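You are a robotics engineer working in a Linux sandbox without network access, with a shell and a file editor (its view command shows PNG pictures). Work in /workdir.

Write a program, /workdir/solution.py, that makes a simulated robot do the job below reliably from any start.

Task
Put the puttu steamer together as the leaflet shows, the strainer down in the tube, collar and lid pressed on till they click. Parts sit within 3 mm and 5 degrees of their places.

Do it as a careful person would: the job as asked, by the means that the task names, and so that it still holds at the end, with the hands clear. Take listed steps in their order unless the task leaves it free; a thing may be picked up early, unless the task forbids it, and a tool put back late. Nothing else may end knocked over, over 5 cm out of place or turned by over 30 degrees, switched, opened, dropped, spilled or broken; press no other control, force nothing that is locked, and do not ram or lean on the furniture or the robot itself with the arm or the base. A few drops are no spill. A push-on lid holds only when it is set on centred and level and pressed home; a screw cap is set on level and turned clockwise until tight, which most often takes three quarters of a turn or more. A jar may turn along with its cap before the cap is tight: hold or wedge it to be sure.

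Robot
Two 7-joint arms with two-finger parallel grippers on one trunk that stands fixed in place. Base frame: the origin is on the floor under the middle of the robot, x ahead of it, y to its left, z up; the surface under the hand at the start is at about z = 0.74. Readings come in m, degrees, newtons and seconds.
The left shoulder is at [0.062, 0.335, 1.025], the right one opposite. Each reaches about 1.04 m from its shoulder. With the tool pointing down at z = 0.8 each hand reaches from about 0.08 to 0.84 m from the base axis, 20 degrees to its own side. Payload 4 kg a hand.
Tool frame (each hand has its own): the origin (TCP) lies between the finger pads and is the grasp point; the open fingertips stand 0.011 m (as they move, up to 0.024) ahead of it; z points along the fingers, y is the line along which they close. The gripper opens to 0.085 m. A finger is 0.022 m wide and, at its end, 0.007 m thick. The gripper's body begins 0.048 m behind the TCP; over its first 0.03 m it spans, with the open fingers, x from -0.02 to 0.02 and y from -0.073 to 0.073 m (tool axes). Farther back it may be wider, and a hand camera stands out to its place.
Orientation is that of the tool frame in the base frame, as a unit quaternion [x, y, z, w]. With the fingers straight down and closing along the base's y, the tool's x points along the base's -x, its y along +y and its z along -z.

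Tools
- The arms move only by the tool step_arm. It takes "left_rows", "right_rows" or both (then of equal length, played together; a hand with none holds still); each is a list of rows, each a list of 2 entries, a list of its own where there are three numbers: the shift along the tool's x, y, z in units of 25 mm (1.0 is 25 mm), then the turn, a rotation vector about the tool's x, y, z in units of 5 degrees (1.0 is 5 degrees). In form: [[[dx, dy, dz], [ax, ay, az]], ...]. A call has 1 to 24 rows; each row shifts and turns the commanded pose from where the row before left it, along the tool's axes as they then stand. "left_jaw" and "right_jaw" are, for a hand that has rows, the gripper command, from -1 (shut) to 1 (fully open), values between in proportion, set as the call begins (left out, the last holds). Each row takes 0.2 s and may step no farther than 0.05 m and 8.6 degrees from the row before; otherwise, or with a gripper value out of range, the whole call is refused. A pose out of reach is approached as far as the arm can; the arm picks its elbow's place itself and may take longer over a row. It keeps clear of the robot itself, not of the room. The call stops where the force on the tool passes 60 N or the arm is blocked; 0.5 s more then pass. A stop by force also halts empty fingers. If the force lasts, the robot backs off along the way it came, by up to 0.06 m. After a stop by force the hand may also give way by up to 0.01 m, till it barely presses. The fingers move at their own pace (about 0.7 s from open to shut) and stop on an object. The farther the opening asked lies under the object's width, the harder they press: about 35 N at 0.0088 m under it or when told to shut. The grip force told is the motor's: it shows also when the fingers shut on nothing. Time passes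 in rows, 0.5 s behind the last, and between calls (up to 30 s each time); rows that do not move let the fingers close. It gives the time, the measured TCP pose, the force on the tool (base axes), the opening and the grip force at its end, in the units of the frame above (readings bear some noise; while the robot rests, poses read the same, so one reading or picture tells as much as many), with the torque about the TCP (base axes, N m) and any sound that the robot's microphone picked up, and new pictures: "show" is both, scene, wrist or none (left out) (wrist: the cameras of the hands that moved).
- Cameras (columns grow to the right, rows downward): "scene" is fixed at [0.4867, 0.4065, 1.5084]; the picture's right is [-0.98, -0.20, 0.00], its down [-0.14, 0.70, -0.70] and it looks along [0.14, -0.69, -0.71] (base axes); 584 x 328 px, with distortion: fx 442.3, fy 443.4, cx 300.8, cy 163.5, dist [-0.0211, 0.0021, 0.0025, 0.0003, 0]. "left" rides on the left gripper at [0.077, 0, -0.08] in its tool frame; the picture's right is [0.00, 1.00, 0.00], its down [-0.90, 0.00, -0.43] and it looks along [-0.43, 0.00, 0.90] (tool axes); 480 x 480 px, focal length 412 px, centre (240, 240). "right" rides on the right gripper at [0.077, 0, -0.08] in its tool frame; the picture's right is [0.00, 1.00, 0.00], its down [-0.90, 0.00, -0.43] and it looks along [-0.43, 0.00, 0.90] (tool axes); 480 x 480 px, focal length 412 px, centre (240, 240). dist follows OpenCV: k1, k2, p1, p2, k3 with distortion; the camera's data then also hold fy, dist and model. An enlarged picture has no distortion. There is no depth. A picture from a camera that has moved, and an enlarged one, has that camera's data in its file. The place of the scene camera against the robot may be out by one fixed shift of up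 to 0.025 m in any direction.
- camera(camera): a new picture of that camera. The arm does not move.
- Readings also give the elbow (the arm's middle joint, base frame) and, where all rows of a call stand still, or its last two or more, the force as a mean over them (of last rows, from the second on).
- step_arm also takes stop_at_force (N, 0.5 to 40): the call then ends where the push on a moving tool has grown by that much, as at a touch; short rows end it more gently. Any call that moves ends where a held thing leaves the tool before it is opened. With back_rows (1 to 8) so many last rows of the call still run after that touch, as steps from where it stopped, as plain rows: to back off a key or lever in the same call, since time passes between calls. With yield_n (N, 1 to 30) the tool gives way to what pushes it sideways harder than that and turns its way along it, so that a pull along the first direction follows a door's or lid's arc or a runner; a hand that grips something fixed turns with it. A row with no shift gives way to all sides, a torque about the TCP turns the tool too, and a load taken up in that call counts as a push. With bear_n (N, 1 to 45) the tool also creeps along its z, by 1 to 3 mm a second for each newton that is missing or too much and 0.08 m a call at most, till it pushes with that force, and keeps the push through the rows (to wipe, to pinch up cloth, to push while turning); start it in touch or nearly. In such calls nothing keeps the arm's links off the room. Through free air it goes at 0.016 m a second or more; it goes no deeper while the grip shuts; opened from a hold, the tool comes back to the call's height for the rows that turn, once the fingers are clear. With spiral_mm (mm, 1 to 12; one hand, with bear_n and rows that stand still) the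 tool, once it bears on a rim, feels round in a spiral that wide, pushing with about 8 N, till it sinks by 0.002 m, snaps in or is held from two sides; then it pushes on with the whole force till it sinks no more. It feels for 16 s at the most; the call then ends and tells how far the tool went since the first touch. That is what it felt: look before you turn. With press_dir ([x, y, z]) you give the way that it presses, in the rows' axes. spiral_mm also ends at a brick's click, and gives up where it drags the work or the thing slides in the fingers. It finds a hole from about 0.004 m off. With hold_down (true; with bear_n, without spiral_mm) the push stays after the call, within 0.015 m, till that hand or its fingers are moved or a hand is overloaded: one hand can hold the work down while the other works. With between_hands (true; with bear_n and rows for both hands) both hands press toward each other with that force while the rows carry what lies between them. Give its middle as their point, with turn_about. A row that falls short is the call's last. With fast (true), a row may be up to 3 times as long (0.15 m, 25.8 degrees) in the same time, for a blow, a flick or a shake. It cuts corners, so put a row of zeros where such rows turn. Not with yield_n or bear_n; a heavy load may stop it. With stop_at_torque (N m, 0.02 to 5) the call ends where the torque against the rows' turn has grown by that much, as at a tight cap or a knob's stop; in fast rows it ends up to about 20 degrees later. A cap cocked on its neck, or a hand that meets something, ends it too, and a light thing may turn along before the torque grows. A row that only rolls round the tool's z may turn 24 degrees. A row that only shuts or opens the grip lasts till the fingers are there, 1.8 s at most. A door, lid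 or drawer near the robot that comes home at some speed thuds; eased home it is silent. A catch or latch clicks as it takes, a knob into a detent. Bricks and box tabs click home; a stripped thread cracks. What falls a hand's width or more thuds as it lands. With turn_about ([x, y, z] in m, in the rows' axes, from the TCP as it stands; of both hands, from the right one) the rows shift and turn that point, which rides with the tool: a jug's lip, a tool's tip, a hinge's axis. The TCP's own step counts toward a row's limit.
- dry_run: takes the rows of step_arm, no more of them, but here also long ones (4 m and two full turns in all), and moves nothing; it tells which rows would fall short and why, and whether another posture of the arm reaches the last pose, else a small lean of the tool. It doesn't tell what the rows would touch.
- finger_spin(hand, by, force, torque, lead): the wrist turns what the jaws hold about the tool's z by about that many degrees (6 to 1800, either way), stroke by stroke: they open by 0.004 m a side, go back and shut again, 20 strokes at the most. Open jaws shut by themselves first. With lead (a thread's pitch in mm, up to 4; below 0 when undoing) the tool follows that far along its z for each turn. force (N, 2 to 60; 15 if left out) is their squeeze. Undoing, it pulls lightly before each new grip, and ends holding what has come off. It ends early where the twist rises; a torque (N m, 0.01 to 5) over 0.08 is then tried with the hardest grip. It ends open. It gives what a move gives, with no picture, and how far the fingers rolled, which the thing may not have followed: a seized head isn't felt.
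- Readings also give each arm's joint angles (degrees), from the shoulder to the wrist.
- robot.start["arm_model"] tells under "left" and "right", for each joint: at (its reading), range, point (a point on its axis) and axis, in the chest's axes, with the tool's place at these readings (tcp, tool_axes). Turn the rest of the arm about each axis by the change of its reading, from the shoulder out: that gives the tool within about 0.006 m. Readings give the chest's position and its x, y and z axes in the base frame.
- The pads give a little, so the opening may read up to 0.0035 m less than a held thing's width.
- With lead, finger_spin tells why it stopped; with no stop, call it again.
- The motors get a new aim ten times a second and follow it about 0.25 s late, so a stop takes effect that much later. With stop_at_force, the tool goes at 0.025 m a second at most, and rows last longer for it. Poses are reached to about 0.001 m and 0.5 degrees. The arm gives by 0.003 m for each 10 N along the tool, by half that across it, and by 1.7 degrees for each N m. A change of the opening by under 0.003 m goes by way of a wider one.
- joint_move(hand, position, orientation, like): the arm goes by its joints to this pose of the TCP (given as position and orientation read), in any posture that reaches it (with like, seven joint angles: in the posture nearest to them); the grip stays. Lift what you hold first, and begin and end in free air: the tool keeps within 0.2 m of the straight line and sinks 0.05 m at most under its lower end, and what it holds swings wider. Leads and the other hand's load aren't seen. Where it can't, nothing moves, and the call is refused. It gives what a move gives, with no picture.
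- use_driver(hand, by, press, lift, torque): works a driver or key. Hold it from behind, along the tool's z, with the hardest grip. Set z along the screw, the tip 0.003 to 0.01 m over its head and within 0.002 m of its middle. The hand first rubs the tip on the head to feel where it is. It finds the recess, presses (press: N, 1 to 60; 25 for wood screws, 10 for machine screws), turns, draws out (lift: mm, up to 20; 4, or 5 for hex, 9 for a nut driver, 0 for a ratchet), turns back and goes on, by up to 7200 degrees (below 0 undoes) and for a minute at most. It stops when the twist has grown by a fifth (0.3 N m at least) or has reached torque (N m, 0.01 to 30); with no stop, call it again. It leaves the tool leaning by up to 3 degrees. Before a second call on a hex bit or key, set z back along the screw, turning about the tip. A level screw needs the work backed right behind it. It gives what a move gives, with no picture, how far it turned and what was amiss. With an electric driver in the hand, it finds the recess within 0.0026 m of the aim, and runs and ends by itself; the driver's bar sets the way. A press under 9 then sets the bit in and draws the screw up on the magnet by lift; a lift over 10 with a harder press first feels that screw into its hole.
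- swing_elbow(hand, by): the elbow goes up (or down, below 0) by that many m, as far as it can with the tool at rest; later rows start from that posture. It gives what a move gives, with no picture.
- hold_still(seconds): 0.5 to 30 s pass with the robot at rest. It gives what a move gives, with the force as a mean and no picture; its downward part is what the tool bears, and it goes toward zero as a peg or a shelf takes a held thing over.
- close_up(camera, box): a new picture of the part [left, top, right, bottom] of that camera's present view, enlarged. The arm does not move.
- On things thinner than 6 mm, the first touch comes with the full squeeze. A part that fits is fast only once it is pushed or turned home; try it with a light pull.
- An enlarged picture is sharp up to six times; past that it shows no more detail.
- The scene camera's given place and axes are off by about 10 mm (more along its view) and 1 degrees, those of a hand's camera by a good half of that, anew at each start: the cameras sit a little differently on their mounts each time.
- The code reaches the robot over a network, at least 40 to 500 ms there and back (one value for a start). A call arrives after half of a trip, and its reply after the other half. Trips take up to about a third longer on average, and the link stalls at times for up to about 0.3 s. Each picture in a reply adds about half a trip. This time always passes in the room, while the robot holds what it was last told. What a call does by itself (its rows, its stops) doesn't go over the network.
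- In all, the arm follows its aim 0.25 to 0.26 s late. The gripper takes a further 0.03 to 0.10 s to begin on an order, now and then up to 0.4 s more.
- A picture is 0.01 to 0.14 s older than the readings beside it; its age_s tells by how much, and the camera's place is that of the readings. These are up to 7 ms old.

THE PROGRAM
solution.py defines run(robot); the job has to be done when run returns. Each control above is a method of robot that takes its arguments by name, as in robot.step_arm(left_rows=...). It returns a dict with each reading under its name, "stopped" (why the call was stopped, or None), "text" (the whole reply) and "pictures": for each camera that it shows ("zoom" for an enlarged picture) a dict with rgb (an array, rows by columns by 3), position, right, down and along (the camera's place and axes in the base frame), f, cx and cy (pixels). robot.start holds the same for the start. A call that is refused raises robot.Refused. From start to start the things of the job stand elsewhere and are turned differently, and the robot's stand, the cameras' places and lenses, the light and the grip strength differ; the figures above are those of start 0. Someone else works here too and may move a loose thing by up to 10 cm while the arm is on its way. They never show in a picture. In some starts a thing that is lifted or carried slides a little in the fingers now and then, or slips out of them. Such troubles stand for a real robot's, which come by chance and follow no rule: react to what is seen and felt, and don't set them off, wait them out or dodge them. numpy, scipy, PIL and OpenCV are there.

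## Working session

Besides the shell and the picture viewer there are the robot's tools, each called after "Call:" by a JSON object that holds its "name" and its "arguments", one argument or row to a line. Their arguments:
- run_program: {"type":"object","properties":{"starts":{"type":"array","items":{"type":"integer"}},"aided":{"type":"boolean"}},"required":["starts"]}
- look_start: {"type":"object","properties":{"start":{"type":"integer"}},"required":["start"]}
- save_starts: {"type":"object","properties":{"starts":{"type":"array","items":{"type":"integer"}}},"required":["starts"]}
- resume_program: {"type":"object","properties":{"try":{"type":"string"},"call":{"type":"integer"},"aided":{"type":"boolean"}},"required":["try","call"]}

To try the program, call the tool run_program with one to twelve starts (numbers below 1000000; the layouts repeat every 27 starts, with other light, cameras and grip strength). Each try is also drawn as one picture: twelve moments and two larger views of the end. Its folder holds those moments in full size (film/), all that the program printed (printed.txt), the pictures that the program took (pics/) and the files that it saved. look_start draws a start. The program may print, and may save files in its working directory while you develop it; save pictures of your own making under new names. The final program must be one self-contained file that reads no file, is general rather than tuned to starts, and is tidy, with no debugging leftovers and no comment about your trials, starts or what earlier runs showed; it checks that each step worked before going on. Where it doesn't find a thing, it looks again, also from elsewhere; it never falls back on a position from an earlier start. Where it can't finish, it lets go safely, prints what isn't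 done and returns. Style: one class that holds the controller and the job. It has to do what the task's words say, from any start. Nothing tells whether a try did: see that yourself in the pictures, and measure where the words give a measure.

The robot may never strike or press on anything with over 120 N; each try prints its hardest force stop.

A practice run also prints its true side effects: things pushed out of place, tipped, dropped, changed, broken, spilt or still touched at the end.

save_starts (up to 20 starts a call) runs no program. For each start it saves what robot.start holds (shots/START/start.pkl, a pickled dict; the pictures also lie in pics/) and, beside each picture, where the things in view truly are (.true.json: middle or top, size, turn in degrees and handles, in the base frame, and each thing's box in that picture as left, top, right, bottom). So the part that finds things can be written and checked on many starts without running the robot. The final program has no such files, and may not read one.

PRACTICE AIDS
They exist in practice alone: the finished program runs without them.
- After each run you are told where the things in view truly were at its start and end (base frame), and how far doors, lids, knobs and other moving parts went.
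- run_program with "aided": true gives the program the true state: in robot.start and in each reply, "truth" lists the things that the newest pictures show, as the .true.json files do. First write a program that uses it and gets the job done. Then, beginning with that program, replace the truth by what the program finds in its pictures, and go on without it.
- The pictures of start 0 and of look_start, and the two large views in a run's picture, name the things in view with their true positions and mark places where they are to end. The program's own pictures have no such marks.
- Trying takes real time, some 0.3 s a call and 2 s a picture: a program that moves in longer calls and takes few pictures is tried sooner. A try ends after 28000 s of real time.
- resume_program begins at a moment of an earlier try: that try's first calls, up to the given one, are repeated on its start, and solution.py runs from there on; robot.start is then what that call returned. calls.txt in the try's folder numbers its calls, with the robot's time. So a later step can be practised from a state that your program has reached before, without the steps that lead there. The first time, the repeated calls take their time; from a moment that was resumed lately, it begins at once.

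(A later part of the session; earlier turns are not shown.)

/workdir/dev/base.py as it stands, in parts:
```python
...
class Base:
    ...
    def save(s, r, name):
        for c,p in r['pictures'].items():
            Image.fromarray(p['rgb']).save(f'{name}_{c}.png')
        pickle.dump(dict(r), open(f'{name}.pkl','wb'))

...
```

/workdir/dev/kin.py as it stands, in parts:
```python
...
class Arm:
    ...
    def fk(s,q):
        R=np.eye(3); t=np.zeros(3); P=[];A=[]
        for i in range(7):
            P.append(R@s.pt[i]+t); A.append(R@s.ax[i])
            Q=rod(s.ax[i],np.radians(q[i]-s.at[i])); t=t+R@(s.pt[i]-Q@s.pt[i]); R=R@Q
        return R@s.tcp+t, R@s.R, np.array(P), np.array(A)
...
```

View /workdir/dev/v.png

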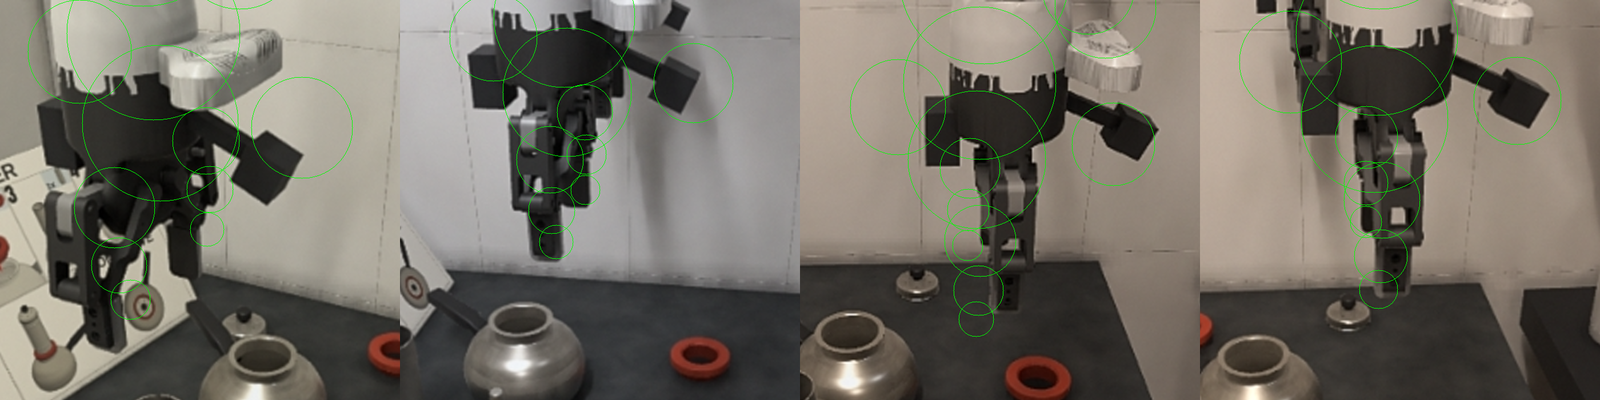

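```bash
cd /workdir; cat > dev/t3.py <<'E'
import sys,glob; sys.path.insert(0,'dev')
from kin import *; from base import *
np.set_printoptions(precision=4,suppress=True,linewidth=160)
st=pickle.load(open('shots/0/start.pkl','rb')); a=Arm(st,'right')
for f in sorted(glob.glob('runs/00[45]_start0/?.pkl')):
    s=pickle.load(open(f,'rb')); h='right'
    if h not in s['pictures']: continue
    R=Rot.from_quat(s[h+'_orientation']).as_matrix(); p=np.array(s[h+'_position']); c=s['pictures'][h]
    print(f,R.T@(c['position']-p),R.T@c['along'],R.T@c['right'], a.fk(s['right_joint angles'])[0]-p)
print({k:v for k,v in s.items() if k not in('pictures','text','truth')})
z=pickle.load(open('runs/005_start0/Hpot.pkl','rb')); print({k:v for k,v in z.items() if k not in('pictures','truth')}); print({k:v for k,v in z['pictures']['zoom'].items() if k!='rgb'})
E
python3 dev/t3.py
```

```text
runs/004_start0/a.pkl [ 0.0781  0.0005 -0.0795] [-0.4318  0.0003  0.9019] [-0.0008  1.     -0.0007] [0.0001 0.0004 0.0009]
runs/004_start0/c.pkl [ 0.077   0.0002 -0.0787] [-0.4312  0.0009  0.9022] [-0.     1.    -0.001] [-0.0001  0.0001  0.0002]
runs/004_start0/d.pkl [ 0.0773  0.0004 -0.0783] [-0.4333  0.0007  0.9013] [-0.0017  1.     -0.0016] [-0.0003 -0.0001 -0.0006]
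runs/005_start0/A.pkl [ 0.0782  0.0006 -0.0793] [-0.4323  0.0013  0.9017] [-0.0014  1.     -0.002 ] [-0.0001  0.0002 -0.0001]
runs/005_start0/B.pkl [ 0.0784  0.0004 -0.079 ] [-0.4336 -0.0008  0.9012] [-0.0003  1.      0.0008] [-0.0005 -0.0001 -0.0004]
runs/005_start0/C.pkl [ 0.0783  0.0008 -0.0788] [-0.433  -0.0006  0.9014] [-0.0003  1.      0.0004] [-0.0003  0.0002 -0.0001]
runs/005_start0/D.pkl [ 0.0782  0.0003 -0.0793] [-0.4316  0.0002  0.902 ] [-0.0004  1.     -0.0003] [-0.0002 -0.0003  0.0002]
runs/005_start0/E.pkl [ 0.0781  0.0008 -0.0792] [-0.4331  0.0003  0.9013] [-0.0013  1.     -0.001 ] [-0.0003 -0.0001 -0.0003]
runs/005_start0/F.pkl [ 0.078   0.0007 -0.0791] [-0.4309 -0.0007  0.9024] [0.0002 1.     0.0007] [-0.0003 -0.0006 -0.0001]
runs/005_start0/G.pkl [ 0.0771  0.0004 -0.0786] [-0.4323 -0.0007  0.9017] [0.0002 1.     0.0009] [ 0.     -0.0005 -0.0004]
runs/005_start0/H.pkl [ 0.0772  0.0006 -0.0787] [-0.4311  0.      0.9023] [0.0008 1.     0.0003] [-0.0002  0.      0.0001]
{'stopped': None, 't': 28.4, 'left_position': [0.3488, 0.3502, 1.098], 'left_orientation': [-0.001, 1.0, 0.0, 0.0], 'left_force': [-0.5, 0.6, 0.0], 'left_moment': [0.0, 0.02, -0.01], 'left_width': 0.0852, 'left_finger_force': 0.1, 'left_joint angles': [-72.5, 35.1, -113.0, 98.5, 32.2, 95.8, 138.7], 'left_elbow': [0.1177, 0.5587, 1.3701], 'right_position': [0.5935, -0.1689, 0.9793], 'right_orientation': [-0.174, 0.985, 0.001, 0.0], 'right_force': [0.0, -0.9, -0.1], 'right_moment': [-0.01, 0.01, 0.01], 'right_width': 0.0853, 'right_finger_force': 0.0, 'right_joint angles': [-12.3, 57.4, -79.4, 65.2, -123.9, -94.9, -31.2], 'right_elbow': [0.4002, -0.4145, 1.2558], "right joints allow a turn about the tool's z of": [170.0, -210.0], 'chest position': [-0.0001, -0.0, 1.0248], 'chest axes': [[1.0,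 0.0, 0.0], [0.0, 1.0, 0.0], [0.0, 0.0, 1.0]], 'hardest press of base, trunk or arm so far': '53 N', 'stops so far': 4}
{'stopped': None, 'text': '1.89 times; it has an f, cx and cy of its own', '1.89 times; it has an f, cx and cy of its own': ''}
{'position': array([ 0.5206, -0.1946,  1.0578]), 'right': array([-0.3427,  0.9394, -0.0023]), 'down': array([0.8468, 0.3099, 0.4324]), 'along': array([ 0.4069,  0.1463, -0.9017]), 'f': 779.1, 'cx': 271.2, 'cy': 294.8, 'age_s': 0.078}
```

```bash
cd /workdir; cat > dev/motion.py <<'E'
import numpy as np, cv2, pickle
from scipy.spatial.transform import Rotation as Rot
UP = np.array([0.0, 0.0, 1.0])

def hand_axes(heading, lean):
    return Rot.from_euler("ZYZ", [heading, 180 - lean, 180], degrees=True).as_matrix()

def turn(vector):
    return cv2.Rodrigues(np.asarray(vector, float))[0]

def turn_between(a, b):
    return Rot.from_matrix(b @ a.T).as_rotvec()

def hand_balls(opening):
    balls = [(0, 0, -0.09, 0.044), (0, 0, -0.14, 0.047), (0, 0, -0.2, 0.048), (0, 0, -0.26, 0.048),
             (0.083, 0, -0.09, 0.022), (-0.045, 0, -0.095, 0.026)]
    for s in (-1, 1):
        balls += [(0, s * (opening / 2 + 0.002), 0.003, 0.011), (0, s * (opening / 2 + 0.011), -0.025, 0.016),
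                  (0, s * (0.03 + opening / 4), -0.06, 0.023), (0.06, s * 0.025, -0.145, 0.028)]
    return np.array(balls)

class Motion:
    def __init__(self, robot):
        self.robot = robot
        self.now = robot.start
        m = robot.start["arm_model"]["right"]
        chest, axes = np.array(robot.start["chest position"]), np.array(robot.start["chest axes"])
        self.home, self.limits = np.array(m["at"]), np.array(m["range"])
        self.pivots = np.array(m["point"]) @ axes + chest
        self.hinges = np.array(m["axis"]) @ axes
        self.tcp0 = np.array(m["tcp"]) @ axes + chest
        self.axes0 = Rot.from_matrix((np.array(m["tool_axes"]) @ axes).T).as_matrix()
        self.wall = -0.5
        self.things = []

    def call(self, name, **kw):
        r = getattr(self.robot, name)(**kw)
        if "right_position" in r:
            self.now = r
        return r

    def pose(self, hand="right"):
        return np.array(self.now[hand + "_position"]), Rot.from_quat(self.now[hand + "_orientation"]).as_matrix()

    def forward(self, q):
        R, t, pivots, hinges = np.eye(3), np.zeros(3), np.empty((7, 3)), np.empty((7, 3))
        for i, angle in enumerate(np.radians(q - self.home)):
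            pivots[i], hinges[i] = R @ self.pivots[i] + t, R @ self.hinges[i]
            R = R @ turn(self.hinges[i] * angle)
            t = pivots[i] - R @ self.pivots[i]
        return R @ self.tcp0 + t, R @ self.axes0, pivots, hinges

    def follow(self, q, p, R):
        for _ in range(8):
            p0, R0, pivots, hinges = self.forward(q)
            error = np.r_[p - p0, 0.3 * cv2.Rodrigues(R @ R0.T)[0].ravel()]
            if error @ error < 1e-7:
                return q, pivots
            J = np.r_[np.cross(hinges, p0 - pivots).T, 0.3 * hinges.T]
            q = q + np.degrees(J.T @ np.linalg.solve(J @ J.T + 1e-4 * np.eye(6), error))
        return None, None

    def path(self, start, goals, step=0.04):
        poses = [start]
        for p, R in goals:
            p0, R0 = poses[-1]
            spin = turn_between(R0, R)
            n = int(max(np.linalg.norm(p - p0) / step, np.degrees(np.linalg.norm(spin)) / 8)) + 1
            poses += [(p0 + (p - p0) * k / n, turn(spin * k / n) @ R0) for k in range(1, n + 1)]
        return poses

    def rows(self, poses):
        return [[(R0.T @ (p1 - p0) / 0.025).tolist(), (np.degrees(R0.T @ turn_between(R0, R1)) / 5).tolist()]
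                for (p0, R0), (p1, R1) in zip(poses, poses[1:])]

    def rehearse(self, poses, q=None):
        q = np.array(self.now["right_joint angles"]) if q is None else q
        slack, gap = np.inf, np.inf
        for p, R in poses[1:]:
            q, pivots = self.follow(q, p, R)
            if q is None:
                return None, -99, -1
            slack = min(slack, (q - self.limits[:, 0]).min(), (self.limits[:, 1] - q).min(), abs(q[5]) - 10, q[3] - 10)
            gap = min(gap, pivots[2:6, 1].min() - 0.065 - self.wall)
        return q, slack, gap

    def clearance(self, p, R, opening, things):
        b = hand_balls(opening)
        c, r = b[:, :3] @ R.T + p, b[:, 3]
        gap = (c[:, 1] - r - self.wall).min()
        for x, y, radius, top in things:
            side = np.hypot(c[:, 0] - x, c[:, 1] - y) - radius
            over = c[:, 2] - top
            d = np.where((side > 0) & (over > 0), np.hypot(side, over), np.maximum(side, over))
            gap = min(gap, (d - r).min())
        return gap

    def go(self, goals, hand="right", step=0.04, settle=2, **kw):
        poses = self.path(self.pose(hand), goals, step)
        if hand == "right":
            q, slack, gap = self.rehearse(poses)
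        rows = self.rows(poses) + [[[0, 0, 0], [0, 0, 0]]] * settle
        show = kw.pop("show", "none")
        while rows:
            r = self.call("step_arm", **{hand + "_rows": rows[:24]}, show=show if len(rows) <= 24 else "none", **kw)
            rows = rows[24:]
            if r["stopped"]:
                print("STOP", r["stopped"]); break
        if hand == "right":
            print("go", np.round(goals[-1][0], 3), "err", np.round((self.pose()[0] - goals[-1][0]) * 1000, 1), "slack %.0f gap %.3f" % (slack, gap), "q", r["right_joint angles"], "dq", None if q is None else np.abs(q - r["right_joint angles"]).max().round(1), "elbow y", r["right_elbow"][1])
        return r
E
cat > dev/t4.py <<'E'
import sys,json,time; sys.path.insert(0,'dev')
from motion import *
np.set_printoptions(precision=3,suppress=True,linewidth=170)
class Rb: pass
A=np.array
for i in [0,1,4,6,8,13,22]:
    r=Rb(); r.start=pickle.load(open(f'shots/{i}/start.pkl','rb')); m=Motion(r)
    p,R=m.pose(); q=A(r.start['right_joint angles']); s=-np.sign(q[6])
    legs=[[(A([0.46,-0.24,1.08]),R)],[(A([0.46,-0.24,1.08]),hand_axes(180+s*90,0)),(A([0.50,-0.28,1.10]),hand_axes(0,15))],
      [(A([0.56,-0.08,1.10]),hand_axes(50,28))],[(A([0.62,-0.30,1.08]),hand_axes(-45,25))],[(A([0.45,-0.15,1.08]),hand_axes(-80,5))]]
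    print(i); cur=(p,R)
    for g in legs:
        t=time.time(); P=m.path(cur,g); q,sl,gap=m.rehearse(P,q); cur=P[-1]
        print('  ',q if q is None else q.round(0),round(sl),round(gap,3),min(m.clearance(*x,0.085,[]) for x in P).round(3),round(time.time()-t,3))
        if q is None: break
E
python3 dev/t4.py
```

```text
0
   [  62.   24.   75.   86.  -23.   87. -168.] 7 0.125 0.08 0.007
   [41.  7. 38. 92. -4. 67. -2.] 14 0.114 0.146 0.036
   [ 36.  17.  24.  84. -27.  59.  45.] 49 0.115 0.146 0.013
   [ 47.  30.  55.  76.  -8.  67. -42.] 42 0.131 0.152 0.021
   [ 69.  25.  63.  81. -17.  87. -87.] 30 0.178 0.152 0.011
1
   [-120.  -38.  -86.   83.  -39.   98. -151.] 19 0.112 0.083 0.006
   [-133.  -11. -128.   90.  -11.   68.    6.] 20 0.144 0.146 0.027
   [-140.  -19. -146.   83.  -33.   63.   52.] 29 0.144 0.146 0.011
   [-133.  -36. -114.   73.  -19.   69.  -33.] 32 0.158 0.152 0.021
   [-112.  -32. -104.   78.  -26.   91.  -77.] 26 0.207 0.152 0.013
4
   [-28.  23. -61.  83.  20.  85. 147.] 19 0.009 0.105 0.006
   [-13.   8. -25.  90.   7.  67. -12.] 32 0.025 0.146 0.037
   [ -8.  21. -39.  83.   2.  55.  23.] 45 0.078 0.146 0.017
   [ 11.  24.  -5.  74.  25.  70. -67.] 42 0.082 0.152 0.025
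   [  24.   18.   -6.   80.    7.   85. -110.] 32 0.114 0.152 0.015
6
   [-122.  -29. -101.   83.  -28.   91. -161.] 14 0.088 0.057 0.017
   [-142.  -10. -139.   90.   -7.   68.    3.] 20 0.136 0.146 0.036
   [-147.  -18. -155.   83.  -28.   61.   49.] 20 0.137 0.146 0.014
   [-137.  -32. -124.   73.  -11.   67.  -39.] 22 0.15 0.152 0.022
   [-116.  -27. -116.   78.  -19.   88.  -83.] 29 0.194 0.152 0.011
8
   [  44.   15.   43.   86.  -11.   83. -181.] -6 0.009 -0.038 0.011
   [23.  7. 18. 91. -1. 67. -6.] 1 0.104 0.146 0.03
   [ 22.  16.   5.  84. -19.  57.  39.] 47 0.105 0.146 0.009
   [ 36.  26.  35.  75.   5.  67. -52.] 41 0.117 0.152 0.019
   [ 54.  19.  37.  81.  -6.  85. -97.] 32 0.152 0.152 0.008
13
   [  55.   19.   60.   86.  -16.   84. -175.] 0 0.05 0.004 0.009
   [33.  7. 29. 92. -3. 67. -4.] 7 0.109 0.146 0.039
   [ 30.  17.  16.  84. -23.  58.  43.] 48 0.11 0.146 0.013
   [ 42.  28.  46.  76.  -2.  66. -47.] 42 0.125 0.152 0.022
   [ 63.  21.  52.  81. -12.  86. -92.] 31 0.166 0.152 0.011
22
   [  65.   32.   90.   86.  -33.   93. -157.] 18 0.103 0.063 0.008
   [49.  8. 49. 92. -6. 68.  0.] 24 0.12 0.146 0.039
   [ 42.  18.  33.  84. -30.  61.  48.] 50 0.121 0.146 0.013
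   [ 50.  33.  65.  76. -15.  68. -37.] 43 0.139 0.152 0.021
   [ 73.  29.  75.  81. -23.  89. -81.] 28 0.191 0.152 0.011
```

```bash
cd /workdir; cat dev/motion.py > solution.py; cat >> solution.py <<'E'

A = np.array
def truths(r, T):
    for t in r.get('truth', []) if isinstance(r.get('truth', []), list) else r['truth']['things']:
        for k in ['pot', 'tube', 'strainer', 'collar', 'lid']:
            if t['name'].endswith(k): T[k] = t
    return T

def run(robot):
    m = Motion(robot); log = []; T = truths(robot.start, {})
    def keep(r, tag):
        truths(r, T)
        for c, p in r['pictures'].items():
            if c in ('right', 'zoom'): log.append(dict(tag=tag, pic=p, now={k: v for k, v in m.now.items() if k not in ('pictures',)}, truth=dict(T)))
    keep(robot.start, 'start')
    p, R = m.pose('left')
    if p[1] < 0.3: m.go([(A([0.48, 0.36, 1.08]), R)], hand='left', settle=0)
    p, R = m.pose(); s = -np.sign(m.now['right_joint angles'][6])
    m.go([(A([0.46, -0.24, 1.08]), hand_axes(180 + s * 25, 0)), (A([0.46, -0.24, 1.08]), hand_axes(180 + s * 100, 0)), (A([0.50, -0.26, 1.10]), hand_axes(0, 15))], settle=0)
    r = m.call('joint_move', hand='right', position=[0.50, -0.26, 1.10], orientation=Rot.from_matrix(hand_axes(0, 15)).as_quat().tolist(), like=[45, 10, 45, 90, -6, 68, 0])
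    print(r['t'], r['right_joint angles'], r['stopped'])
    for p, h, l in [([0.50, -0.28, 1.10], 0, 15), ([0.56, -0.08, 1.10], 50, 28), ([0.64, -0.30, 1.08], -45, 28), ([0.45, -0.15, 1.08], -80, 5)]:
        keep(m.go([(A(p), hand_axes(h, l))], show='wrist'), 'survey')
    for k in ['collar', 'lid', 'pot', 'tube', 'strainer']:
        t = T[k]; c = A(t['centre']); top = t['foot_top_z'][1]
        if k == 'pot':
            c = c - Rot.from_euler('z', t['yaw'], degrees=True).apply([0.023, 0.0435, 0])
        best = None
        for lean in (0, 10, 20, 28, 36):
            for h in range(-90, 91, 15):
                R = hand_axes(h, lean); g = A([c[0], c[1], top + 0.025]); hi = A([c[0], c[1], max(0.97, top + 0.11)])
                gap = m.clearance(g, R, 0.085, [(*T[j]['centre'][:2], dict(pot=0.11, tube=0.03, strainer=0.01)[j], T[j]['foot_top_z'][1]) for j in ('pot', 'tube', 'strainer') if j != k])
                if gap < 0.008: continue
                q, slack, wall = m.rehearse(m.path(m.pose(), [(hi, R), (g, R)], 0.08))
                score = min(gap, 0.03) * 1000 + min(slack, 20) * 2 + min(wall, 0.03) * 1000 - abs(lean - 15) * 0.3 - abs(h) * 0.05
                if q is not None and slack > 2 and wall > 0.005 and (best is None or score > best[0]): best = (score, h, lean, g, hi, R)
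        if best is None: print('no view', k); continue
        print(k, best[:3]); _, h, lean, g, hi, R = best
        keep(m.go([(hi, R)], show='wrist'), k + '_hi')
        keep(m.go([(g, R)], show='wrist'), k + '_lo')
        m.go([(hi, R)], settle=0)
        truths(m.now, T)
    pickle.dump(log, open('log.pkl', 'wb'))
E
sed -i 's/self.wall = -0.5/self.wall = -0.5 + min(0, [t for t in robot.start["truth"] if "ball stem" in t["name"]][0]["centre"][1] - 0.068) if [t for t in robot.start["truth"] if "ball stem" in t["name"]] else -0.5/' solution.py; head -c 600 runs/005_start0/printed.txt
```

```text
[{'name': 'round-bellied steamer pot', 'centre': [0.662, -0.197, 0.795], 'size': [0.186, 0.227, 0.11], 'yaw': -96.0, 'tilt': 0, 'foot_top_z': [0.74, 0.85]}, {'name': 'steamer tube', 'centre': [0.701, -0.034, 0.817], 'size': [0.058, 0.058, 0.155], 'yaw': 52.0, 'tilt': 0, 'foot_top_z': [0.74, 0.895]}, {'name': 'long-stemmed strainer', 'centre': [0.553, -0.022, 0.801], 'size': [0.05, 0.05, 0.122], 'yaw': 170.0, 'tilt': 0, 'foot_top_z': [0.74, 0.862]}, {'name': 'red rubber collar', 'centre': [0.609, -0.411, 0.752], 'size': [0.078, 0.078, 0.024], 'yaw': 132.0, 'tilt': 0, 'foot_top_z': [0.74, 0.764]
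```

Call:
{"name": "run_program", "arguments": {
  "starts": [0,1,4],
  "aided": true
}}

```text
start 0: the program ran to its end; ended at 52 s after 23 calls; force stops 0; side effects: none; picture: runs/006_start0/film.png
truly, at the start (base frame, m): round-bellied steamer pot middle [0.662, -0.197, 0.795], turned -96.0 degrees; steamer tube middle [0.701, -0.034, 0.817], turned 52.0 degrees; long-stemmed strainer middle [0.553, -0.022, 0.801], turned 170.0 degrees; red rubber collar middle [0.609, -0.411, 0.752], turned 132.0 degrees; black-knobbed steamer lid middle [0.777, -0.36, 0.759], turned 12.0 degrees; brass ball stem middle [0.624, 0.068, 0.779], turned 90.0 degrees; flat brass ring middle [0.604, 0.158, 0.747], turned -90.0 degrees; tall vase stem middle [0.644, 0.248, 0.785], turned 90.0 degrees; pointed brass finial middle [0.579, 0.343, 0.772], turned 90.0 degrees
truly, at the end (base frame, m): round-bellied steamer pot middle [0.662, -0.197, 0.795], turned -96.0 degrees; steamer tube middle [0.701, -0.034, 0.817], turned 52.0 degrees; long-stemmed strainer middle [0.553, -0.022, 0.801], turned 170.0 degrees; black-knobbed steamer lid middle [0.777, -0.36, 0.759], turned 12.0 degrees; brass ball stem middle [0.624, 0.068, 0.779], turned 90.0 degrees; flat brass ring middle [0.604, 0.158, 0.747], turned -90.0 degrees; cotton wick middle [0.749, 0.076, 0.761], turned -129.0 degrees; cotton wick middle [0.749, 0.124, 0.761], turned -176.0 degrees; pointed brass finial middle [0.579, 0.343, 0.772], turned 90.0 degrees; cotton wick middle [0.799, 0.076, 0.761], turned 59.0 degrees; tall vase stem middle [0.644, 0.248, 0.785], turned 90.0 degrees; cotton wick middle [0.749, 0.172, 0.761], turned 137.0 degrees; cotton wick middle [0.799, 0.124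, 0.761], turned 12.0 degrees; steel wick tray middle [0.774, 0.148, 0.744], turned -90.0 degrees; cotton wick middle [0.749, 0.22, 0.761], turned 90.0 degrees; cotton wick middle [0.799, 0.172, 0.761], turned -35.0 degrees
 gap 0.115 q [37.3, 17.2, 25.4, 83.6, -26.9, 59.7, 44.8] dq 0.7 elbow y -0.2561
go [ 0.64 -0.3   1.08] err [-1.1 -1.9 -0.7] slack 41 gap 0.133 q [47.9, 33.6, 59.6, 74.7, -10.9, 65.2, -40.5] dq 1.9 elbow y -0.1597
go [ 0.45 -0.15  1.08] err [ 2.4 -1.1 -1.6] slack 29 gap 0.187 q [70.3, 26.6, 68.0, 81.2, -19.4, 87.7, -84.1] dq 0.6 elbow y -0.1506
collar (np.float64(91.61262439334416), -60, 20)
go [ 0.609 -0.411  0.97 ] err [-0.7 -0.7  1.6] slack 32 gap 0.116 q [34.2, 38.2, 57.4, 85.9, -19.9, 57.4, -38.5] dq 0.5 elbow y -0.1868
go [ 0.609 -0.411  0.789] err [-1.3 -1.   0.3] slack 24 gap 0.115 q [27.5, 51.5, 44.3, 97.2, -30.3, 33.2, -35.1] dq 1.4 elbow y -0.1848
go [ 0.609 -0.411  0.97 ] err [ 1.1  1.6 -2.5] slack 28 gap 0.115 q [33.7, 38.4, 56.4, 85.7, -19.8, 57.3, -39.1] dq 0.6 elbow y -0.1886
lid (97.75, -15, 10)
go [ 0.777 -0.36   0.97 ] err [0.3 2.9 1.5] slack 21 gap 0.089 q [6.9, 57.7, 34.8, 30.9, -28.2, 85.8, -4.8] dq 1.1 elbow y -0.292
go [ 0.777 -0.36   0.804] err [-3.1 -0.2  0.9] slack 27 gap 0.089 q [10.1, 63.7, 32.8, 50.7, -30.8, 62.5, 1.0] dq 0.8 elbow y -0.2696
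go [ 0.777 -0.36   0.97 ] err [ 4.4 -0.8 -1.8] slack 21 gap 0.088 q [5.6, 58.9, 33.2, 28.2, -27.2, 87.0, -5.5] dq 2.9 elbow y -0.2997
pot (98.5, 0, 10)
go [ 0.621 -0.17   0.97 ] err [-0.7 -2.9  0.5] slack 31 gap 0.113 q [36.6, 36.0, 34.9, 76.0, -20.2, 64.2, -1.2] dq 1.4 elbow y -0.1835
go [ 0.621 -0.17   0.875] err [-3.2 -1.1  1.2] slack 41 gap 0.172 q [35.6, 41.3, 31.3, 84.9, -23.4, 50.1, 0.7] dq 0.8 elbow y -0.1718
go [ 0.621 -0.17   0.97 ] err [ 1.5  0.6 -1.2] slack 45 gap 0.169 q [36.7, 36.5, 34.7, 75.5, -20.3, 64.2, -1.6] dq 0.6 elbow y -0.1841
tube (98.5, 0, 20)
go [ 0.701 -0.034  1.005] err [ 1.1  2.3 -1.4] slack 41 gap 0.177 q [42.1, 47.9, 35.3, 49.3, -19.5, 70.0, -17.3] dq 1.3 elbow y -0.122
go [ 0.701 -0.034  0.92 ] err [ 1.2 -0.8 -0.1] slack 44 gap 0.203 q [44.0, 50.6, 35.3, 60.7, -22.1, 56.6, -15.0] dq 1.3 elbow y -0.1078
go [ 0.701 -0.034  1.005] err [-1.9  1.1  0.4] slack 41 gap 0.201 q [42.9, 46.9, 35.8, 51.3, -19.7, 68.5, -16.5] dq 0.8 elbow y -0.1232
strainer (98.5, 0, 10)
go [ 0.553 -0.022  0.972] err [-1.6  0.4 -0.3] slack 48 gap 0.201 q [54.9, 36.7, 36.2, 75.1, -18.1, 65.3, -19.9] dq 0.7 elbow y -0.1272
go [ 0.553 -0.022  0.887] err [ 2.  -1.3  2. ] slack 44 gap 0.204 q [53.3, 41.8, 33.2, 81.7, -20.5, 54.2, -18.0] dq 0.7 elbow y -0.1073
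go [ 0.553 -0.022  0.972] err [-0.7 -0.4 -1. ] slack 48 gap 0.201 q [54.7, 37.0, 36.2, 74.6, -18.0, 65.8, -19.8] dq 0.7 elbow y -0.1271

start 1: the program ran to its end; ended at 61 s after 23 calls; force stops 0; side effects: none; picture: runs/006_start1/film.png
truly, at the start (base frame, m): round-bellied steamer pot middle [0.622, -0.192, 0.795], turned -91.0 degrees; steamer tube middle [0.441, -0.133, 0.817], turned -59.0 degrees; long-stemmed strainer middle [0.551, -0.018, 0.801], turned 158.0 degrees; red rubber collar middle [0.732, -0.413, 0.752], turned -4.0 degrees; black-knobbed steamer lid middle [0.561, -0.349, 0.759], turned 57.0 degrees; brass ball stem middle [0.574, 0.068, 0.779], turned 90.0 degrees; flat brass ring middle [0.554, 0.158, 0.747], turned -90.0 degrees; cotton wick middle [0.699, 0.076, 0.761], turned -129.0 degrees; cotton wick middle [0.699, 0.124, 0.761], turned -176.0 degrees; cotton wick middle [0.749, 0.076, 0.761], turned 59.0 degrees; tall vase stem middle [0.594, 0.248, 0.785], turned 90.0 degrees; cotton wick middle [0.699, 0.172, 0.761], turned 137.0 degrees; cotton wick middle [0.749, 0.124, 0.761], turned 12.0 degrees; steel wick tray middle [0.724, 0.148, 0.744], turned -90.0 degrees; cotton wick middle [0.749, 0.172, 0.761], turned -35.0 degrees; cotton wick middle [0.699, 0.22, 0.761], turned 90.0 degrees
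truly, at the end (base frame, m): round-bellied steamer pot middle [0.622, -0.192, 0.795], turned -91.0 degrees; steamer tube middle [0.441, -0.133, 0.817], turned -59.0 degrees; long-stemmed strainer middle [0.551, -0.018, 0.801], turned 158.0 degrees; red rubber collar middle [0.732, -0.413, 0.752], turned -4.0 degrees; black-knobbed steamer lid middle [0.561, -0.349, 0.759], turned 57.0 degrees; brass ball stem middle [0.574, 0.068, 0.779], turned 90.0 degrees; cotton wick middle [0.699, 0.076, 0.761], turned -129.0 degrees; flat brass ring middle [0.554, 0.158, 0.747], turned -90.0 degrees; cotton wick middle [0.699, 0.124, 0.761], turned -176.0 degrees; cotton wick middle [0.749, 0.076, 0.761], turned 59.0 degrees; pointed brass finial middle [0.529, 0.343, 0.772], turned 90.0 degrees; cotton wick middle [0.699, 0.172, 0.761], turned 137.0 degrees; cotton wick middle [0.749, 0.124, 0.761], turned 12.0 degrees; steel wick tray middle [0.724, 0.148, 0.744], turned -90.0 degrees; tall vase stem middle [0.594, 0.248, 0.785], turned 90.0 degrees; cotton wick middle [0.749, 0.172, 0.761], turned -35.0 degrees
r [-0.2 -1.3  0.1] slack 49 gap 0.116 q [37.7, 17.0, 26.7, 84.5, -28.1, 59.6, 46.4] dq 0.8 elbow y -0.26
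go [ 0.64 -0.3   1.08] err [-0.5  0.6 -0.7] slack 41 gap 0.133 q [48.0, 33.6, 59.0, 74.5, -9.9, 65.2, -41.9] dq 0.5 elbow y -0.1576
go [ 0.45 -0.15  1.08] err [-1.2  0.   1.2] slack 29 gap 0.187 q [71.2, 26.7, 69.0, 81.1, -19.6, 88.5, -84.1] dq 1.6 elbow y -0.1474
collar (96.25, -45, 20)
go [ 0.732 -0.413  0.97 ] err [2.  0.1 1.1] slack 31 gap 0.097 q [19.2, 49.1, 48.4, 59.5, -26.0, 66.2, -26.2] dq 1.2 elbow y -0.2312
go [ 0.732 -0.413  0.789] err [-0.9  0.7 -1.9] slack 34 gap 0.096 q [19.7, 60.6, 43.2, 73.0, -34.1, 43.6, -22.1] dq 1.4 elbow y -0.2137
go [ 0.732 -0.413  0.97 ] err [-0.4 -0.2  2.5] slack 38 gap 0.096 q [19.8, 48.9, 49.6, 60.1, -26.9, 66.2, -25.4] dq 0.3 elbow y -0.2292
lid (96.25, 45, 10)
go [ 0.561 -0.349  0.97 ] err [ 0.3  0.8 -2.7] slack 46 gap 0.048 q [6.5, 26.0, 20.1, 89.9, -19.3, 61.2, 65.4] dq 1.2 elbow y -0.3154
go [ 0.561 -0.349  0.804] err [-1.4 -2.   0.7] slack 27 gap 0.048 q [2.0, 39.4, 14.0, 101.5, -28.2, 37.4, 75.6] dq 0.3 elbow y -0.3257
go [ 0.561 -0.349  0.97 ] err [-1.4  1.2  0.2] slack 32 gap 0.047 q [6.6, 25.5, 20.3, 90.2, -19.6, 61.3, 65.2] dq 0.6 elbow y -0.3122
pot (98.5, 0, 10)
go [ 0.579 -0.168  0.97 ] err [ 2.2 -1.3  0.2] slack 47 gap 0.084 q [40.2, 31.2, 35.1, 84.3, -18.2, 60.4, -2.9] dq 2.3 elbow y -0.1904
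go [ 0.579 -0.168  0.875] err [ 0.3 -0.1  1.4] slack 36 gap 0.170 q [39.4, 37.6, 32.7, 92.8, -23.4, 46.5, 1.0] dq 1.0 elbow y -0.1701
go [ 0.579 -0.168  0.97 ] err [ 0.6 -0.3 -1.9] slack 41 gap 0.169 q [40.9, 31.2, 35.4, 84.9, -18.1, 59.8, -3.1] dq 1.0 elbow y -0.1887
tube (98.5, 0, 10)
go [ 0.441 -0.133  1.005] err [-0.3 -1.1 -0.3] slack 43 gap 0.146 q [62.3, 14.3, 39.6, 101.9, -5.8, 58.0, -21.5] dq 0.3 elbow y -0.2382
go [ 0.441 -0.133  0.92 ] err [-0.3  2.2 -1. ] slack 33 gap 0.151 q [58.2, 21.3, 35.7, 110.8, -11.6, 43.1, -17.4] dq 1.1 elbow y -0.2001
go [ 0.441 -0.133  1.005] err [-2.  -0.7  1.1] slack 37 gap 0.145 q [63.1, 14.0, 40.3, 102.0, -5.7, 58.1, -22.1] dq 1.4 elbow y -0.2413
strainer (98.5, 0, 10)
go [ 0.551 -0.018  0.972] err [2.4 1.6 0.7] slack 48 gap 0.159 q [54.7, 37.3, 35.7, 73.6, -17.7, 66.2, -20.5] dq 0.6 elbow y -0.1254
go [ 0.551 -0.018  0.887] err [-1.2 -0.5  0.1] slack 44 gap 0.205 q [54.0, 41.6, 32.7, 82.4, -20.1, 53.3, -18.9] dq 0.7 elbow y -0.1063
go [ 0.551 -0.018  0.972] err [ 0.5 -1.2 -0.3] slack 47 gap 0.201 q [54.0, 36.6, 34.2, 74.5, -16.5, 65.4, -21.1] dq 0.8 elbow y -0.1269

start 4: the program ran to its end; ended at 50 s after 20 calls; force stops 0; side effects: none; picture: runs/006_start4/film.png
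truly, at the start (base frame, m): round-bellied steamer pot middle [0.681, -0.191, 0.795], turned -94.0 degrees; steamer tube middle [0.758, -0.038, 0.817], turned -3.0 degrees; long-stemmed strainer middle [0.671, -0.02, 0.801], turned -148.0 degrees; red rubber collar middle [0.477, -0.289, 0.752], turned 53.0 degrees; black-knobbed steamer lid middle [0.723, -0.37, 0.759], turned -15.0 degrees; brass ball stem middle [0.674, 0.068, 0.779], turned 90.0 degrees; flat brass ring middle [0.654, 0.158, 0.747], turned -90.0 degrees; tall vase stem middle [0.694, 0.248, 0.785], turned 90.0 degrees
truly, at the end (base frame, m): round-bellied steamer pot middle [0.681, -0.191, 0.795], turned -94.0 degrees; steamer tube middle [0.758, -0.038, 0.817], turned -3.0 degrees; long-stemmed strainer middle [0.671, -0.02, 0.801], turned -148.0 degrees; red rubber collar middle [0.477, -0.289, 0.752], turned 53.0 degrees; black-knobbed steamer lid middle [0.686, -0.412, 0.759], turned -16.0 degrees; brass ball stem middle [0.674, 0.068, 0.779], turned 90.0 degrees; cotton wick middle [0.799, 0.076, 0.761], turned -129.0 degrees; flat brass ring middle [0.654, 0.158, 0.747], turned -90.0 degrees; cotton wick middle [0.799, 0.124, 0.761], turned -176.0 degrees; cotton wick middle [0.849, 0.076, 0.761], turned 59.0 degrees; cotton wick middle [0.849, 0.124, 0.761], turned 12.0 degrees; cotton wick middle [0.799, 0.172, 0.761], turned 137.0 degrees; steel wick tray middle [0.824, 0.148, 0.744], turned -90.0 degrees; tall vase stem middle [0.694, 0.248, 0.785], turned 90.0 degrees; cotton wick middle [0.849, 0.172, 0.761], turned -35.0 degrees; cotton wick middle [0.799, 0.22, 0.761], turned 90.0 degrees
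go [ 0.5  -0.26  1.1 ] err [0.4 0.6 1.1] slack 23 gap 0.013 q [-8.6, 8.9, -23.3, 89.4, 7.8, 68.1, -15.9] dq 1.9 elbow y -0.3445
12.2 [44.4, 8.2, 39.7, 91.1, -4.1, 67.9, -4.6] None
go [ 0.5  -0.28  1.1 ] err [-0.3 -0.5  0.6] slack 50 gap 0.115 q [42.5, 7.1, 40.3, 92.3, -4.3, 66.8, -1.9] dq 0.6 elbow y -0.2969
go [ 0.56 -0.08  1.1 ] err [-0.3  1.  -1.3] slack 49 gap 0.115 q [37.6, 17.2, 26.1, 84.3, -27.4, 59.4, 45.7] dq 0.1 elbow y -0.2566
go [ 0.64 -0.3   1.08] err [ 1.2 -0.4 -0.1] slack 41 gap 0.133 q [47.4, 33.7, 58.8, 74.1, -10.5, 65.5, -41.0] dq 0.8 elbow y -0.1592
go [ 0.45 -0.15  1.08] err [ 0.  -0.9 -0.6] slack 29 gap 0.186 q [70.9, 26.8, 69.0, 81.2, -19.7, 88.2, -83.7] dq 1.3 elbow y -0.1486
no view collar
lid (np.float64(91.60823968529039), -45, 0)
go [ 0.723 -0.37   0.97 ] err [-2.1  0.1 -1.7] slack 19 gap 0.065 q [6.9, 57.9, 43.9, 32.6, -36.4, 96.7, -29.8] dq 1.6 elbow y -0.2968
go [ 0.723 -0.37   0.804] err [0.6 1.3 2.2] slack 25 gap 0.065 q [10.9, 65.2, 42.2, 50.1, -39.1, 75.6, -23.8] dq 0.2 elbow y -0.2661
go [ 0.723 -0.37   0.97 ] err [ 1.9  0.2 -2.2] slack 19 gap 0.065 q [6.2, 58.9, 43.9, 30.1, -36.8, 97.8, -30.7] dq 0.8 elbow y -0.3007
pot (98.5, 0, 10)
go [ 0.639 -0.165  0.97 ] err [-1.1  0.1  1.9] slack 26 gap 0.102 q [38.6, 39.8, 41.1, 71.3, -25.6, 67.7, 1.1] dq 0.2 elbow y -0.1668
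go [ 0.639 -0.165  0.875] err [-0.6 -0.4  0.3] slack 45 gap 0.183 q [38.2, 45.4, 38.5, 80.0, -30.2, 54.6, 5.0] dq 0.6 elbow y -0.1484
go [ 0.639 -0.165  0.97 ] err [0.6 0.8 0.6] slack 49 gap 0.181 q [38.3, 40.0, 40.5, 71.0, -25.3, 67.7, 0.7] dq 1.1 elbow y -0.1685
tube (97.75, 15, 20)
go [ 0.758 -0.038  1.005] err [ 1.9 -1.  -0.9] slack 24 gap 0.183 q [32.7, 55.6, 36.7, 32.2, -30.2, 77.5, 0.6] dq 1.7 elbow y -0.145
go [ 0.758 -0.038  0.92 ] err [-0.9 -0.2 -1.2] slack 28 gap 0.193 q [35.9, 56.4, 34.8, 47.6, -30.1, 62.3, 4.8] dq 1.0 elbow y -0.128
go [ 0.758 -0.038  1.005] err [0.5 0.3 0.2] slack 24 gap 0.189 q [32.7, 54.8, 34.7, 33.4, -28.4, 76.4, 0.7] dq 1.1 elbow y -0.1501
strainer (97.0, -30, 10)
go [ 0.671 -0.02   0.972] err [ 0.1 -1.1  0.2] slack 25 gap 0.194 q [42.0, 57.2, 44.8, 34.9, -29.2, 89.3, -47.8] dq 0.9 elbow y -0.0968
go [ 0.671 -0.02   0.887] err [ 0.  -0.4  0.7] slack 30 gap 0.219 q [45.6, 60.1, 45.4, 47.3, -31.1, 76.5, -45.0] dq 1.3 elbow y -0.0725
go [ 0.671 -0.02   0.972] err [ 0.2 -1.2 -1.7] slack 25 gap 0.216 q [42.2, 57.2, 45.0, 35.5, -29.4, 88.8, -47.5] dq 1.1 elbow y -0.0971
```

```bash
cd /workdir; cat > dev/show.py <<'E'
import sys,pickle,numpy as np,cv2
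from PIL import Image
L=pickle.load(open(sys.argv[1]+'/log.pkl','rb')); cols=int(sys.argv[2]); size=int(sys.argv[3])
idx=eval(sys.argv[4]) if len(sys.argv)>4 else range(len(L))
ims=[]
for i in idx:
    l=L[i]; im=l['pic']['rgb']; k=size/max(im.shape[:2]); t=cv2.resize(im,None,fx=k,fy=k,interpolation=cv2.INTER_AREA if k<1 else cv2.INTER_CUBIC)
    im=np.zeros((size,size,3),np.uint8); im[:t.shape[0],:t.shape[1]]=t[:size,:size]
    cv2.putText(im,f"{i} {l['tag']}",(3,14),0,0.5,(255,255,0),1); ims.append(im)
while len(ims)%cols: ims.append(ims[0]*0)
Image.fromarray(np.vstack([np.hstack(ims[i:i+cols]) for i in range(0,len(ims),cols)])).save('dev/v.png')
E
python3 dev/show.py runs/006_start1 5 340
```

```text
(no output)
```

View /workdir/dev/v.png

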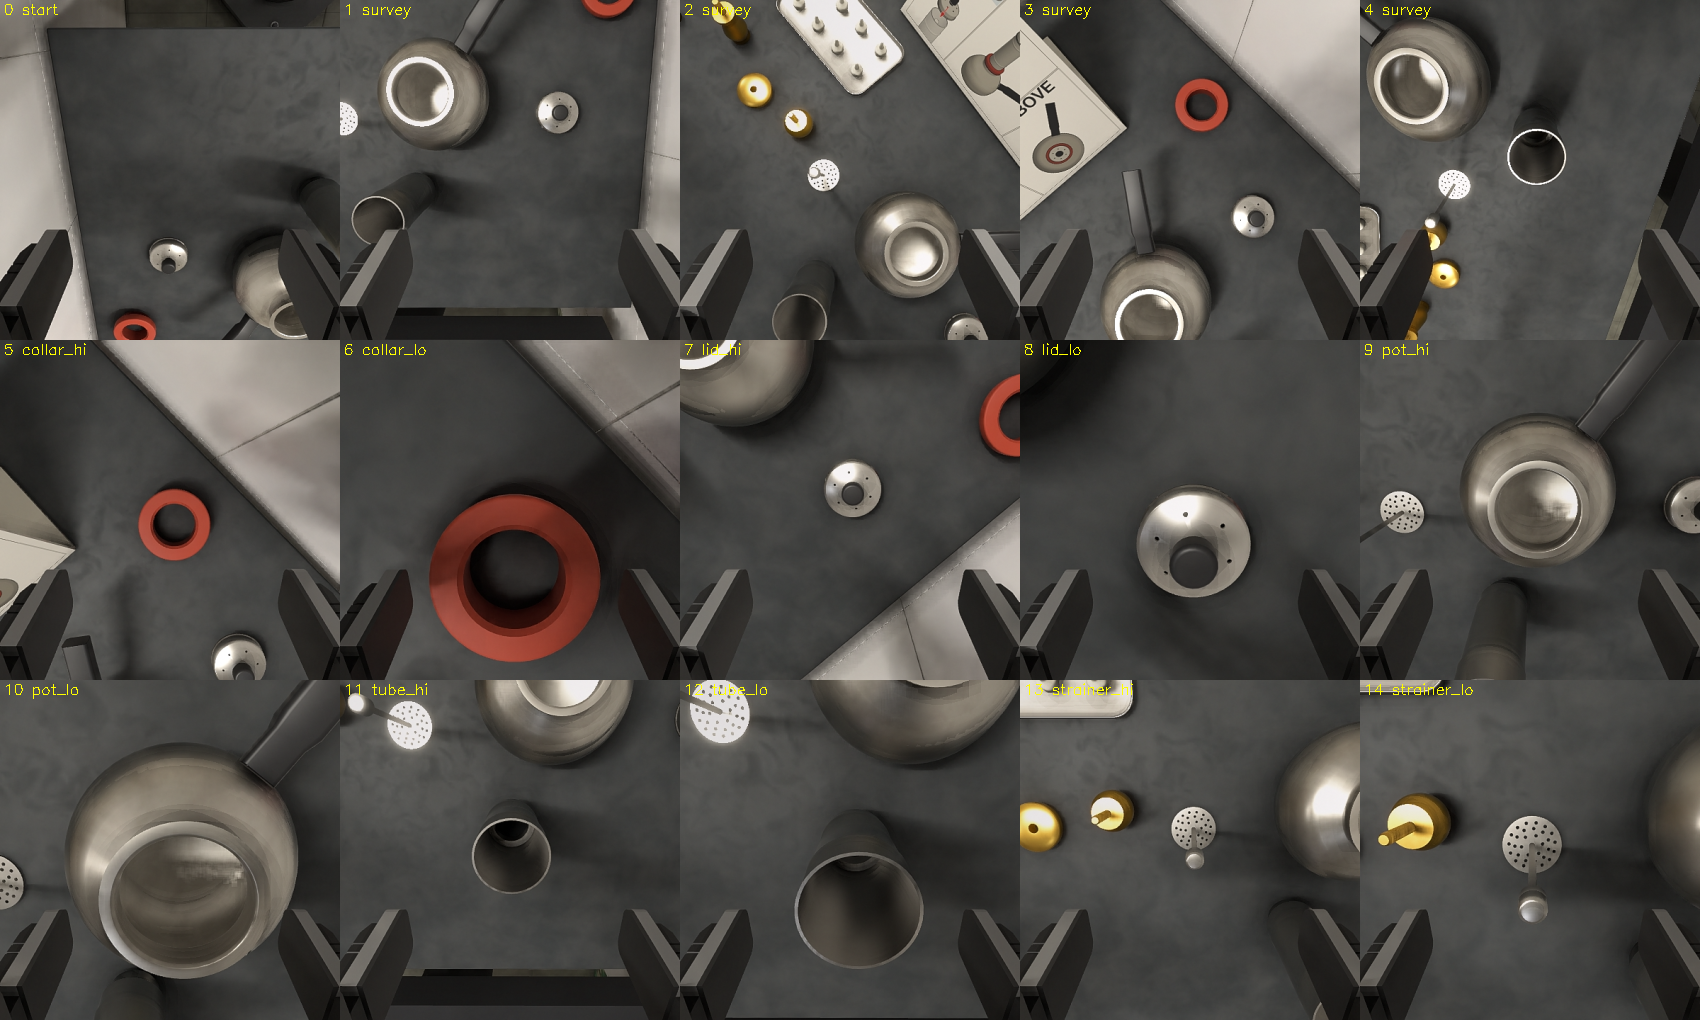

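```bash
cd /workdir; cat > dev/meas.py <<'E'
import sys,pickle,numpy as np,cv2
from scipy.spatial.transform import Rotation as Rot
from scipy.ndimage import map_coordinates
from scipy.optimize import least_squares
from PIL import Image
np.set_printoptions(precision=4,suppress=True,linewidth=170)
A=np.array
def cam(p,d):
    R=np.column_stack([p['right'],p['down'],p['along']]); R=Rot.from_matrix(R).as_matrix()
    return p['position']+R@d[:3], R@Rot.from_rotvec(d[3:]).as_matrix()
def proj(p,d,X):
    C,R=cam(p,d); x=(X-C)@R
    return np.stack([p['cx']+p['f']*x[...,0]/x[...,2],p['cy']+p['f']*x[...,1]/x[...,2]],-1)-0.5
def chan(p,k):
    im=p['rgb'].astype(np.float32)
    g=(im[...,0]-im[...,1]) if k=='collar' else im.mean(2)
    return cv2.GaussianBlur(g,(0,0),0.7)
# name, r, z, polarity (+1: brighter inside)
F={'collar':[(0.039,0.024,1,'far')],'pot':[(0.037,0.110,1,'all')],'tube':[(0.0278,0.155,0,'all')],'strainer':[(0.025,0.002,1,'far')]}
def axis(t,k):
    c=A(t['centre'])
    if k=='pot': c=c-Rot.from_euler('z',t['yaw'],degrees=True).apply([0.023,0.0435,0])
    return c[:2]
ang=np.linspace(0,2*np.pi,90,endpoint=False); N=np.stack([np.cos(ang),np.sin(ang),0*ang],1)
def prof(p,g,d,xy,r,z,w):
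    X=A([*xy,0.74+z])+r*N; u=proj(p,d,X); t=np.roll(u,-1,0)-np.roll(u,1,0); n=np.stack([t[:,1],-t[:,0]],1); n/=np.linalg.norm(n,axis=1)[:,None]
    n*=np.sign(((proj(p,d,X+1e-3*N)-u)*n).sum(1))[:,None]
    s=np.arange(-w,w+.01,0.25); P=u[:,None]+s[None,:,None]*n[:,None]
    return X,u,n,s,lambda o: map_coordinates(g,[P[...,1]+o*n[:,None,1],P[...,0]+o*n[:,None,0]],order=1,mode='nearest')
def resp(f,pol): return (f(-.75)-f(.75))*pol if pol else f(0)-np.maximum(f(-2.5),f(2.5))
def calib(run,verbose=True):
    L=pickle.load(open(run+'/log.pkl','rb')); T=L[0]['truth']; T=L[4]['truth']
    K=list(F); x=np.r_[np.zeros(6),np.concatenate([[*axis(T[k],k),*F[k][0][:2]] for k in K])]; x0=x.copy()
    G={(i,k):chan(l['pic'],k) for i,l in enumerate(L) for k in K}
    off={}
    for it,w in enumerate([0,3,2,2]):
        obs=[]
        for i,l in enumerate(L):
            p=l['pic']
            for j,k in enumerate(K):
                c=x[6+4*j:10+4*j]; pol=F[k][0][2]
                u0=proj(p,x[:6],A([c[0],c[1],.74+c[3]]))
                if not(40<u0[0]<440 and 40<u0[1]<440) or (u0[1]>300 and abs(u0[0]-240)>90): continue
                xy=c[:2]
                if it==0:
                    best=max(((np.sqrt(np.maximum(0,resp(prof(p,G[i,k],x[:6],xy+(a,b),c[2],c[3],0)[4],pol))).mean(),a,b) for a in np.arange(-.012,.0121,.001) for b in np.arange(-.012,.0121,.001)))
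                    xy=xy+best[1:]
                X,u,n,s,f=prof(p,G[i,k],x[:6],xy,c[2],c[3],w or 3); rr=resp(f,pol); m=rr.argmax(1)
                ok=(rr.max(1)>4)&(m>0)&(m<len(s)-1)&(u>3).all(1)&(u<476).all(1)&~((u[:,1]>320)&(abs(u[:,0]-240)>135))
                if F[k][0][3]=='far': ok&=((cam(p,x[:6])[0]-X)*N).sum(1)<0.01
                if ok.sum()>15: obs.append((i,j,ok,(u+s[m][:,None]*n)[ok],n[ok]))
        def res(x,parts=False):
            o=[((proj(L[i]['pic'],x[:6],A([x[6+4*j],x[7+4*j],.74+x[9+4*j]])+x[8+4*j]*N[ok])-e)*n).sum(1) for i,j,ok,e,n in obs]
            return o if parts else np.concatenate(o)
        x=least_squares(res,x,loss='soft_l1',f_scale=0.4,x_scale=1e-3).x
    if verbose:
        print(run,'delta',x[:3]*1000,np.degrees(x[3:6]),'rms',np.median(abs(res(x))))
        for j,k in enumerate(K): print('  ',k,(x[6+4*j:8+4*j]-x0[6+4*j:8+4*j])*1000,x[8+4*j:10+4*j], np.round([np.median(abs(o)) for o,b in zip(res(x,1),obs) if b[1]==j],2))
    return x,L
if __name__=='__main__':
    for r in sys.argv[1:]: x,_=calib(r); np.save(r+'/cal.npy',x)
E
time python3 dev/meas.py runs/006_start0 runs/006_start1 runs/006_start4
```

```text
runs/006_start0 delta [-5.9698 -5.1676  4.6629] [-0.3334  0.0709 -0.1151] rms 0.24959376916105147
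   collar [0.2912 0.3074] [0.0393 0.0196] [0.25 0.24 0.01 0.26 0.27]
   pot [2.7631 0.3559] [0.0368 0.1064] [0.49 0.76 0.33]
   tube [0.6357 1.249 ] [0.0282 0.1527] [0.25 0.25 0.25]
   strainer [0.9495 1.7949] [0.0254 0.0002] [0.25 0.25 0.25 0.25 0.25 0.24]
runs/006_start1 delta [-1.6323 -0.9392 -3.0917] [-0.1499 -0.2506  0.0756] rms 0.24455208616803334
   collar [0.054  1.0694] [0.039  0.0216] [0.24 0.01 0.25]
   pot [ 3.5401 -3.6339] [0.0391 0.1085] [0.25 0.01 0.25 0.01]
   tube [0.0997 1.1246] [0.0283 0.1537] [0.02 0.27 0.23]
   strainer [-0.0904  1.2033] [0.0251 0.0016] [0.24 0.25 0.25 0.25 0.26 0.24 0.25]
runs/006_start4 delta [ 2.1046 -0.7499 -0.7463] [-0.111   0.0034 -0.4081] rms 0.1856100665487187
   collar [-53081.5259 -80866.7749] [-115.4856   82.2765] []
   pot [ 1.7172 -2.171 ] [0.0372 0.1115] [0.62 0.57 0.34]
   tube [-0.3401 -0.1889] [0.0282 0.159 ] [0.06 0.04 0.13 0.06]
   strainer [ 0.8931 -0.6373] [0.0251 0.0079] [0.2  0.17 0.06 0.06 0.07 0.25]
real	1m18.795s
user	1m22.148s
sys	0m0.579s
```

```bash
cd /workdir; python3 - <<'E'
import pickle,numpy as np,cv2
from PIL import Image
ims=[]
for run,idx in [('runs/006_start0',[6,8,10,12]),('runs/006_start4',[6,8,10,12])]:
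    L=pickle.load(open(run+'/log.pkl','rb'))
    row=[]
    for i in idx:
        im=L[i]['pic']['rgb']; t=L[i]['tag'][:3]
        h={'col':140,'lid':95,'pot':140,'tub':140,'str':110}[t]; cy={'col':335,'lid':290,'pot':300,'tub':290,'str':270}[t]
        row.append(cv2.resize(im[cy-h:cy+h,245-h:245+h],(420,420),interpolation=cv2.INTER_CUBIC))
    ims.append(np.hstack(row))
Image.fromarray((255*(np.vstack(ims)/255)**0.8).astype(np.uint8)).save('dev/v.png')
E
```

```text
(no output)
```

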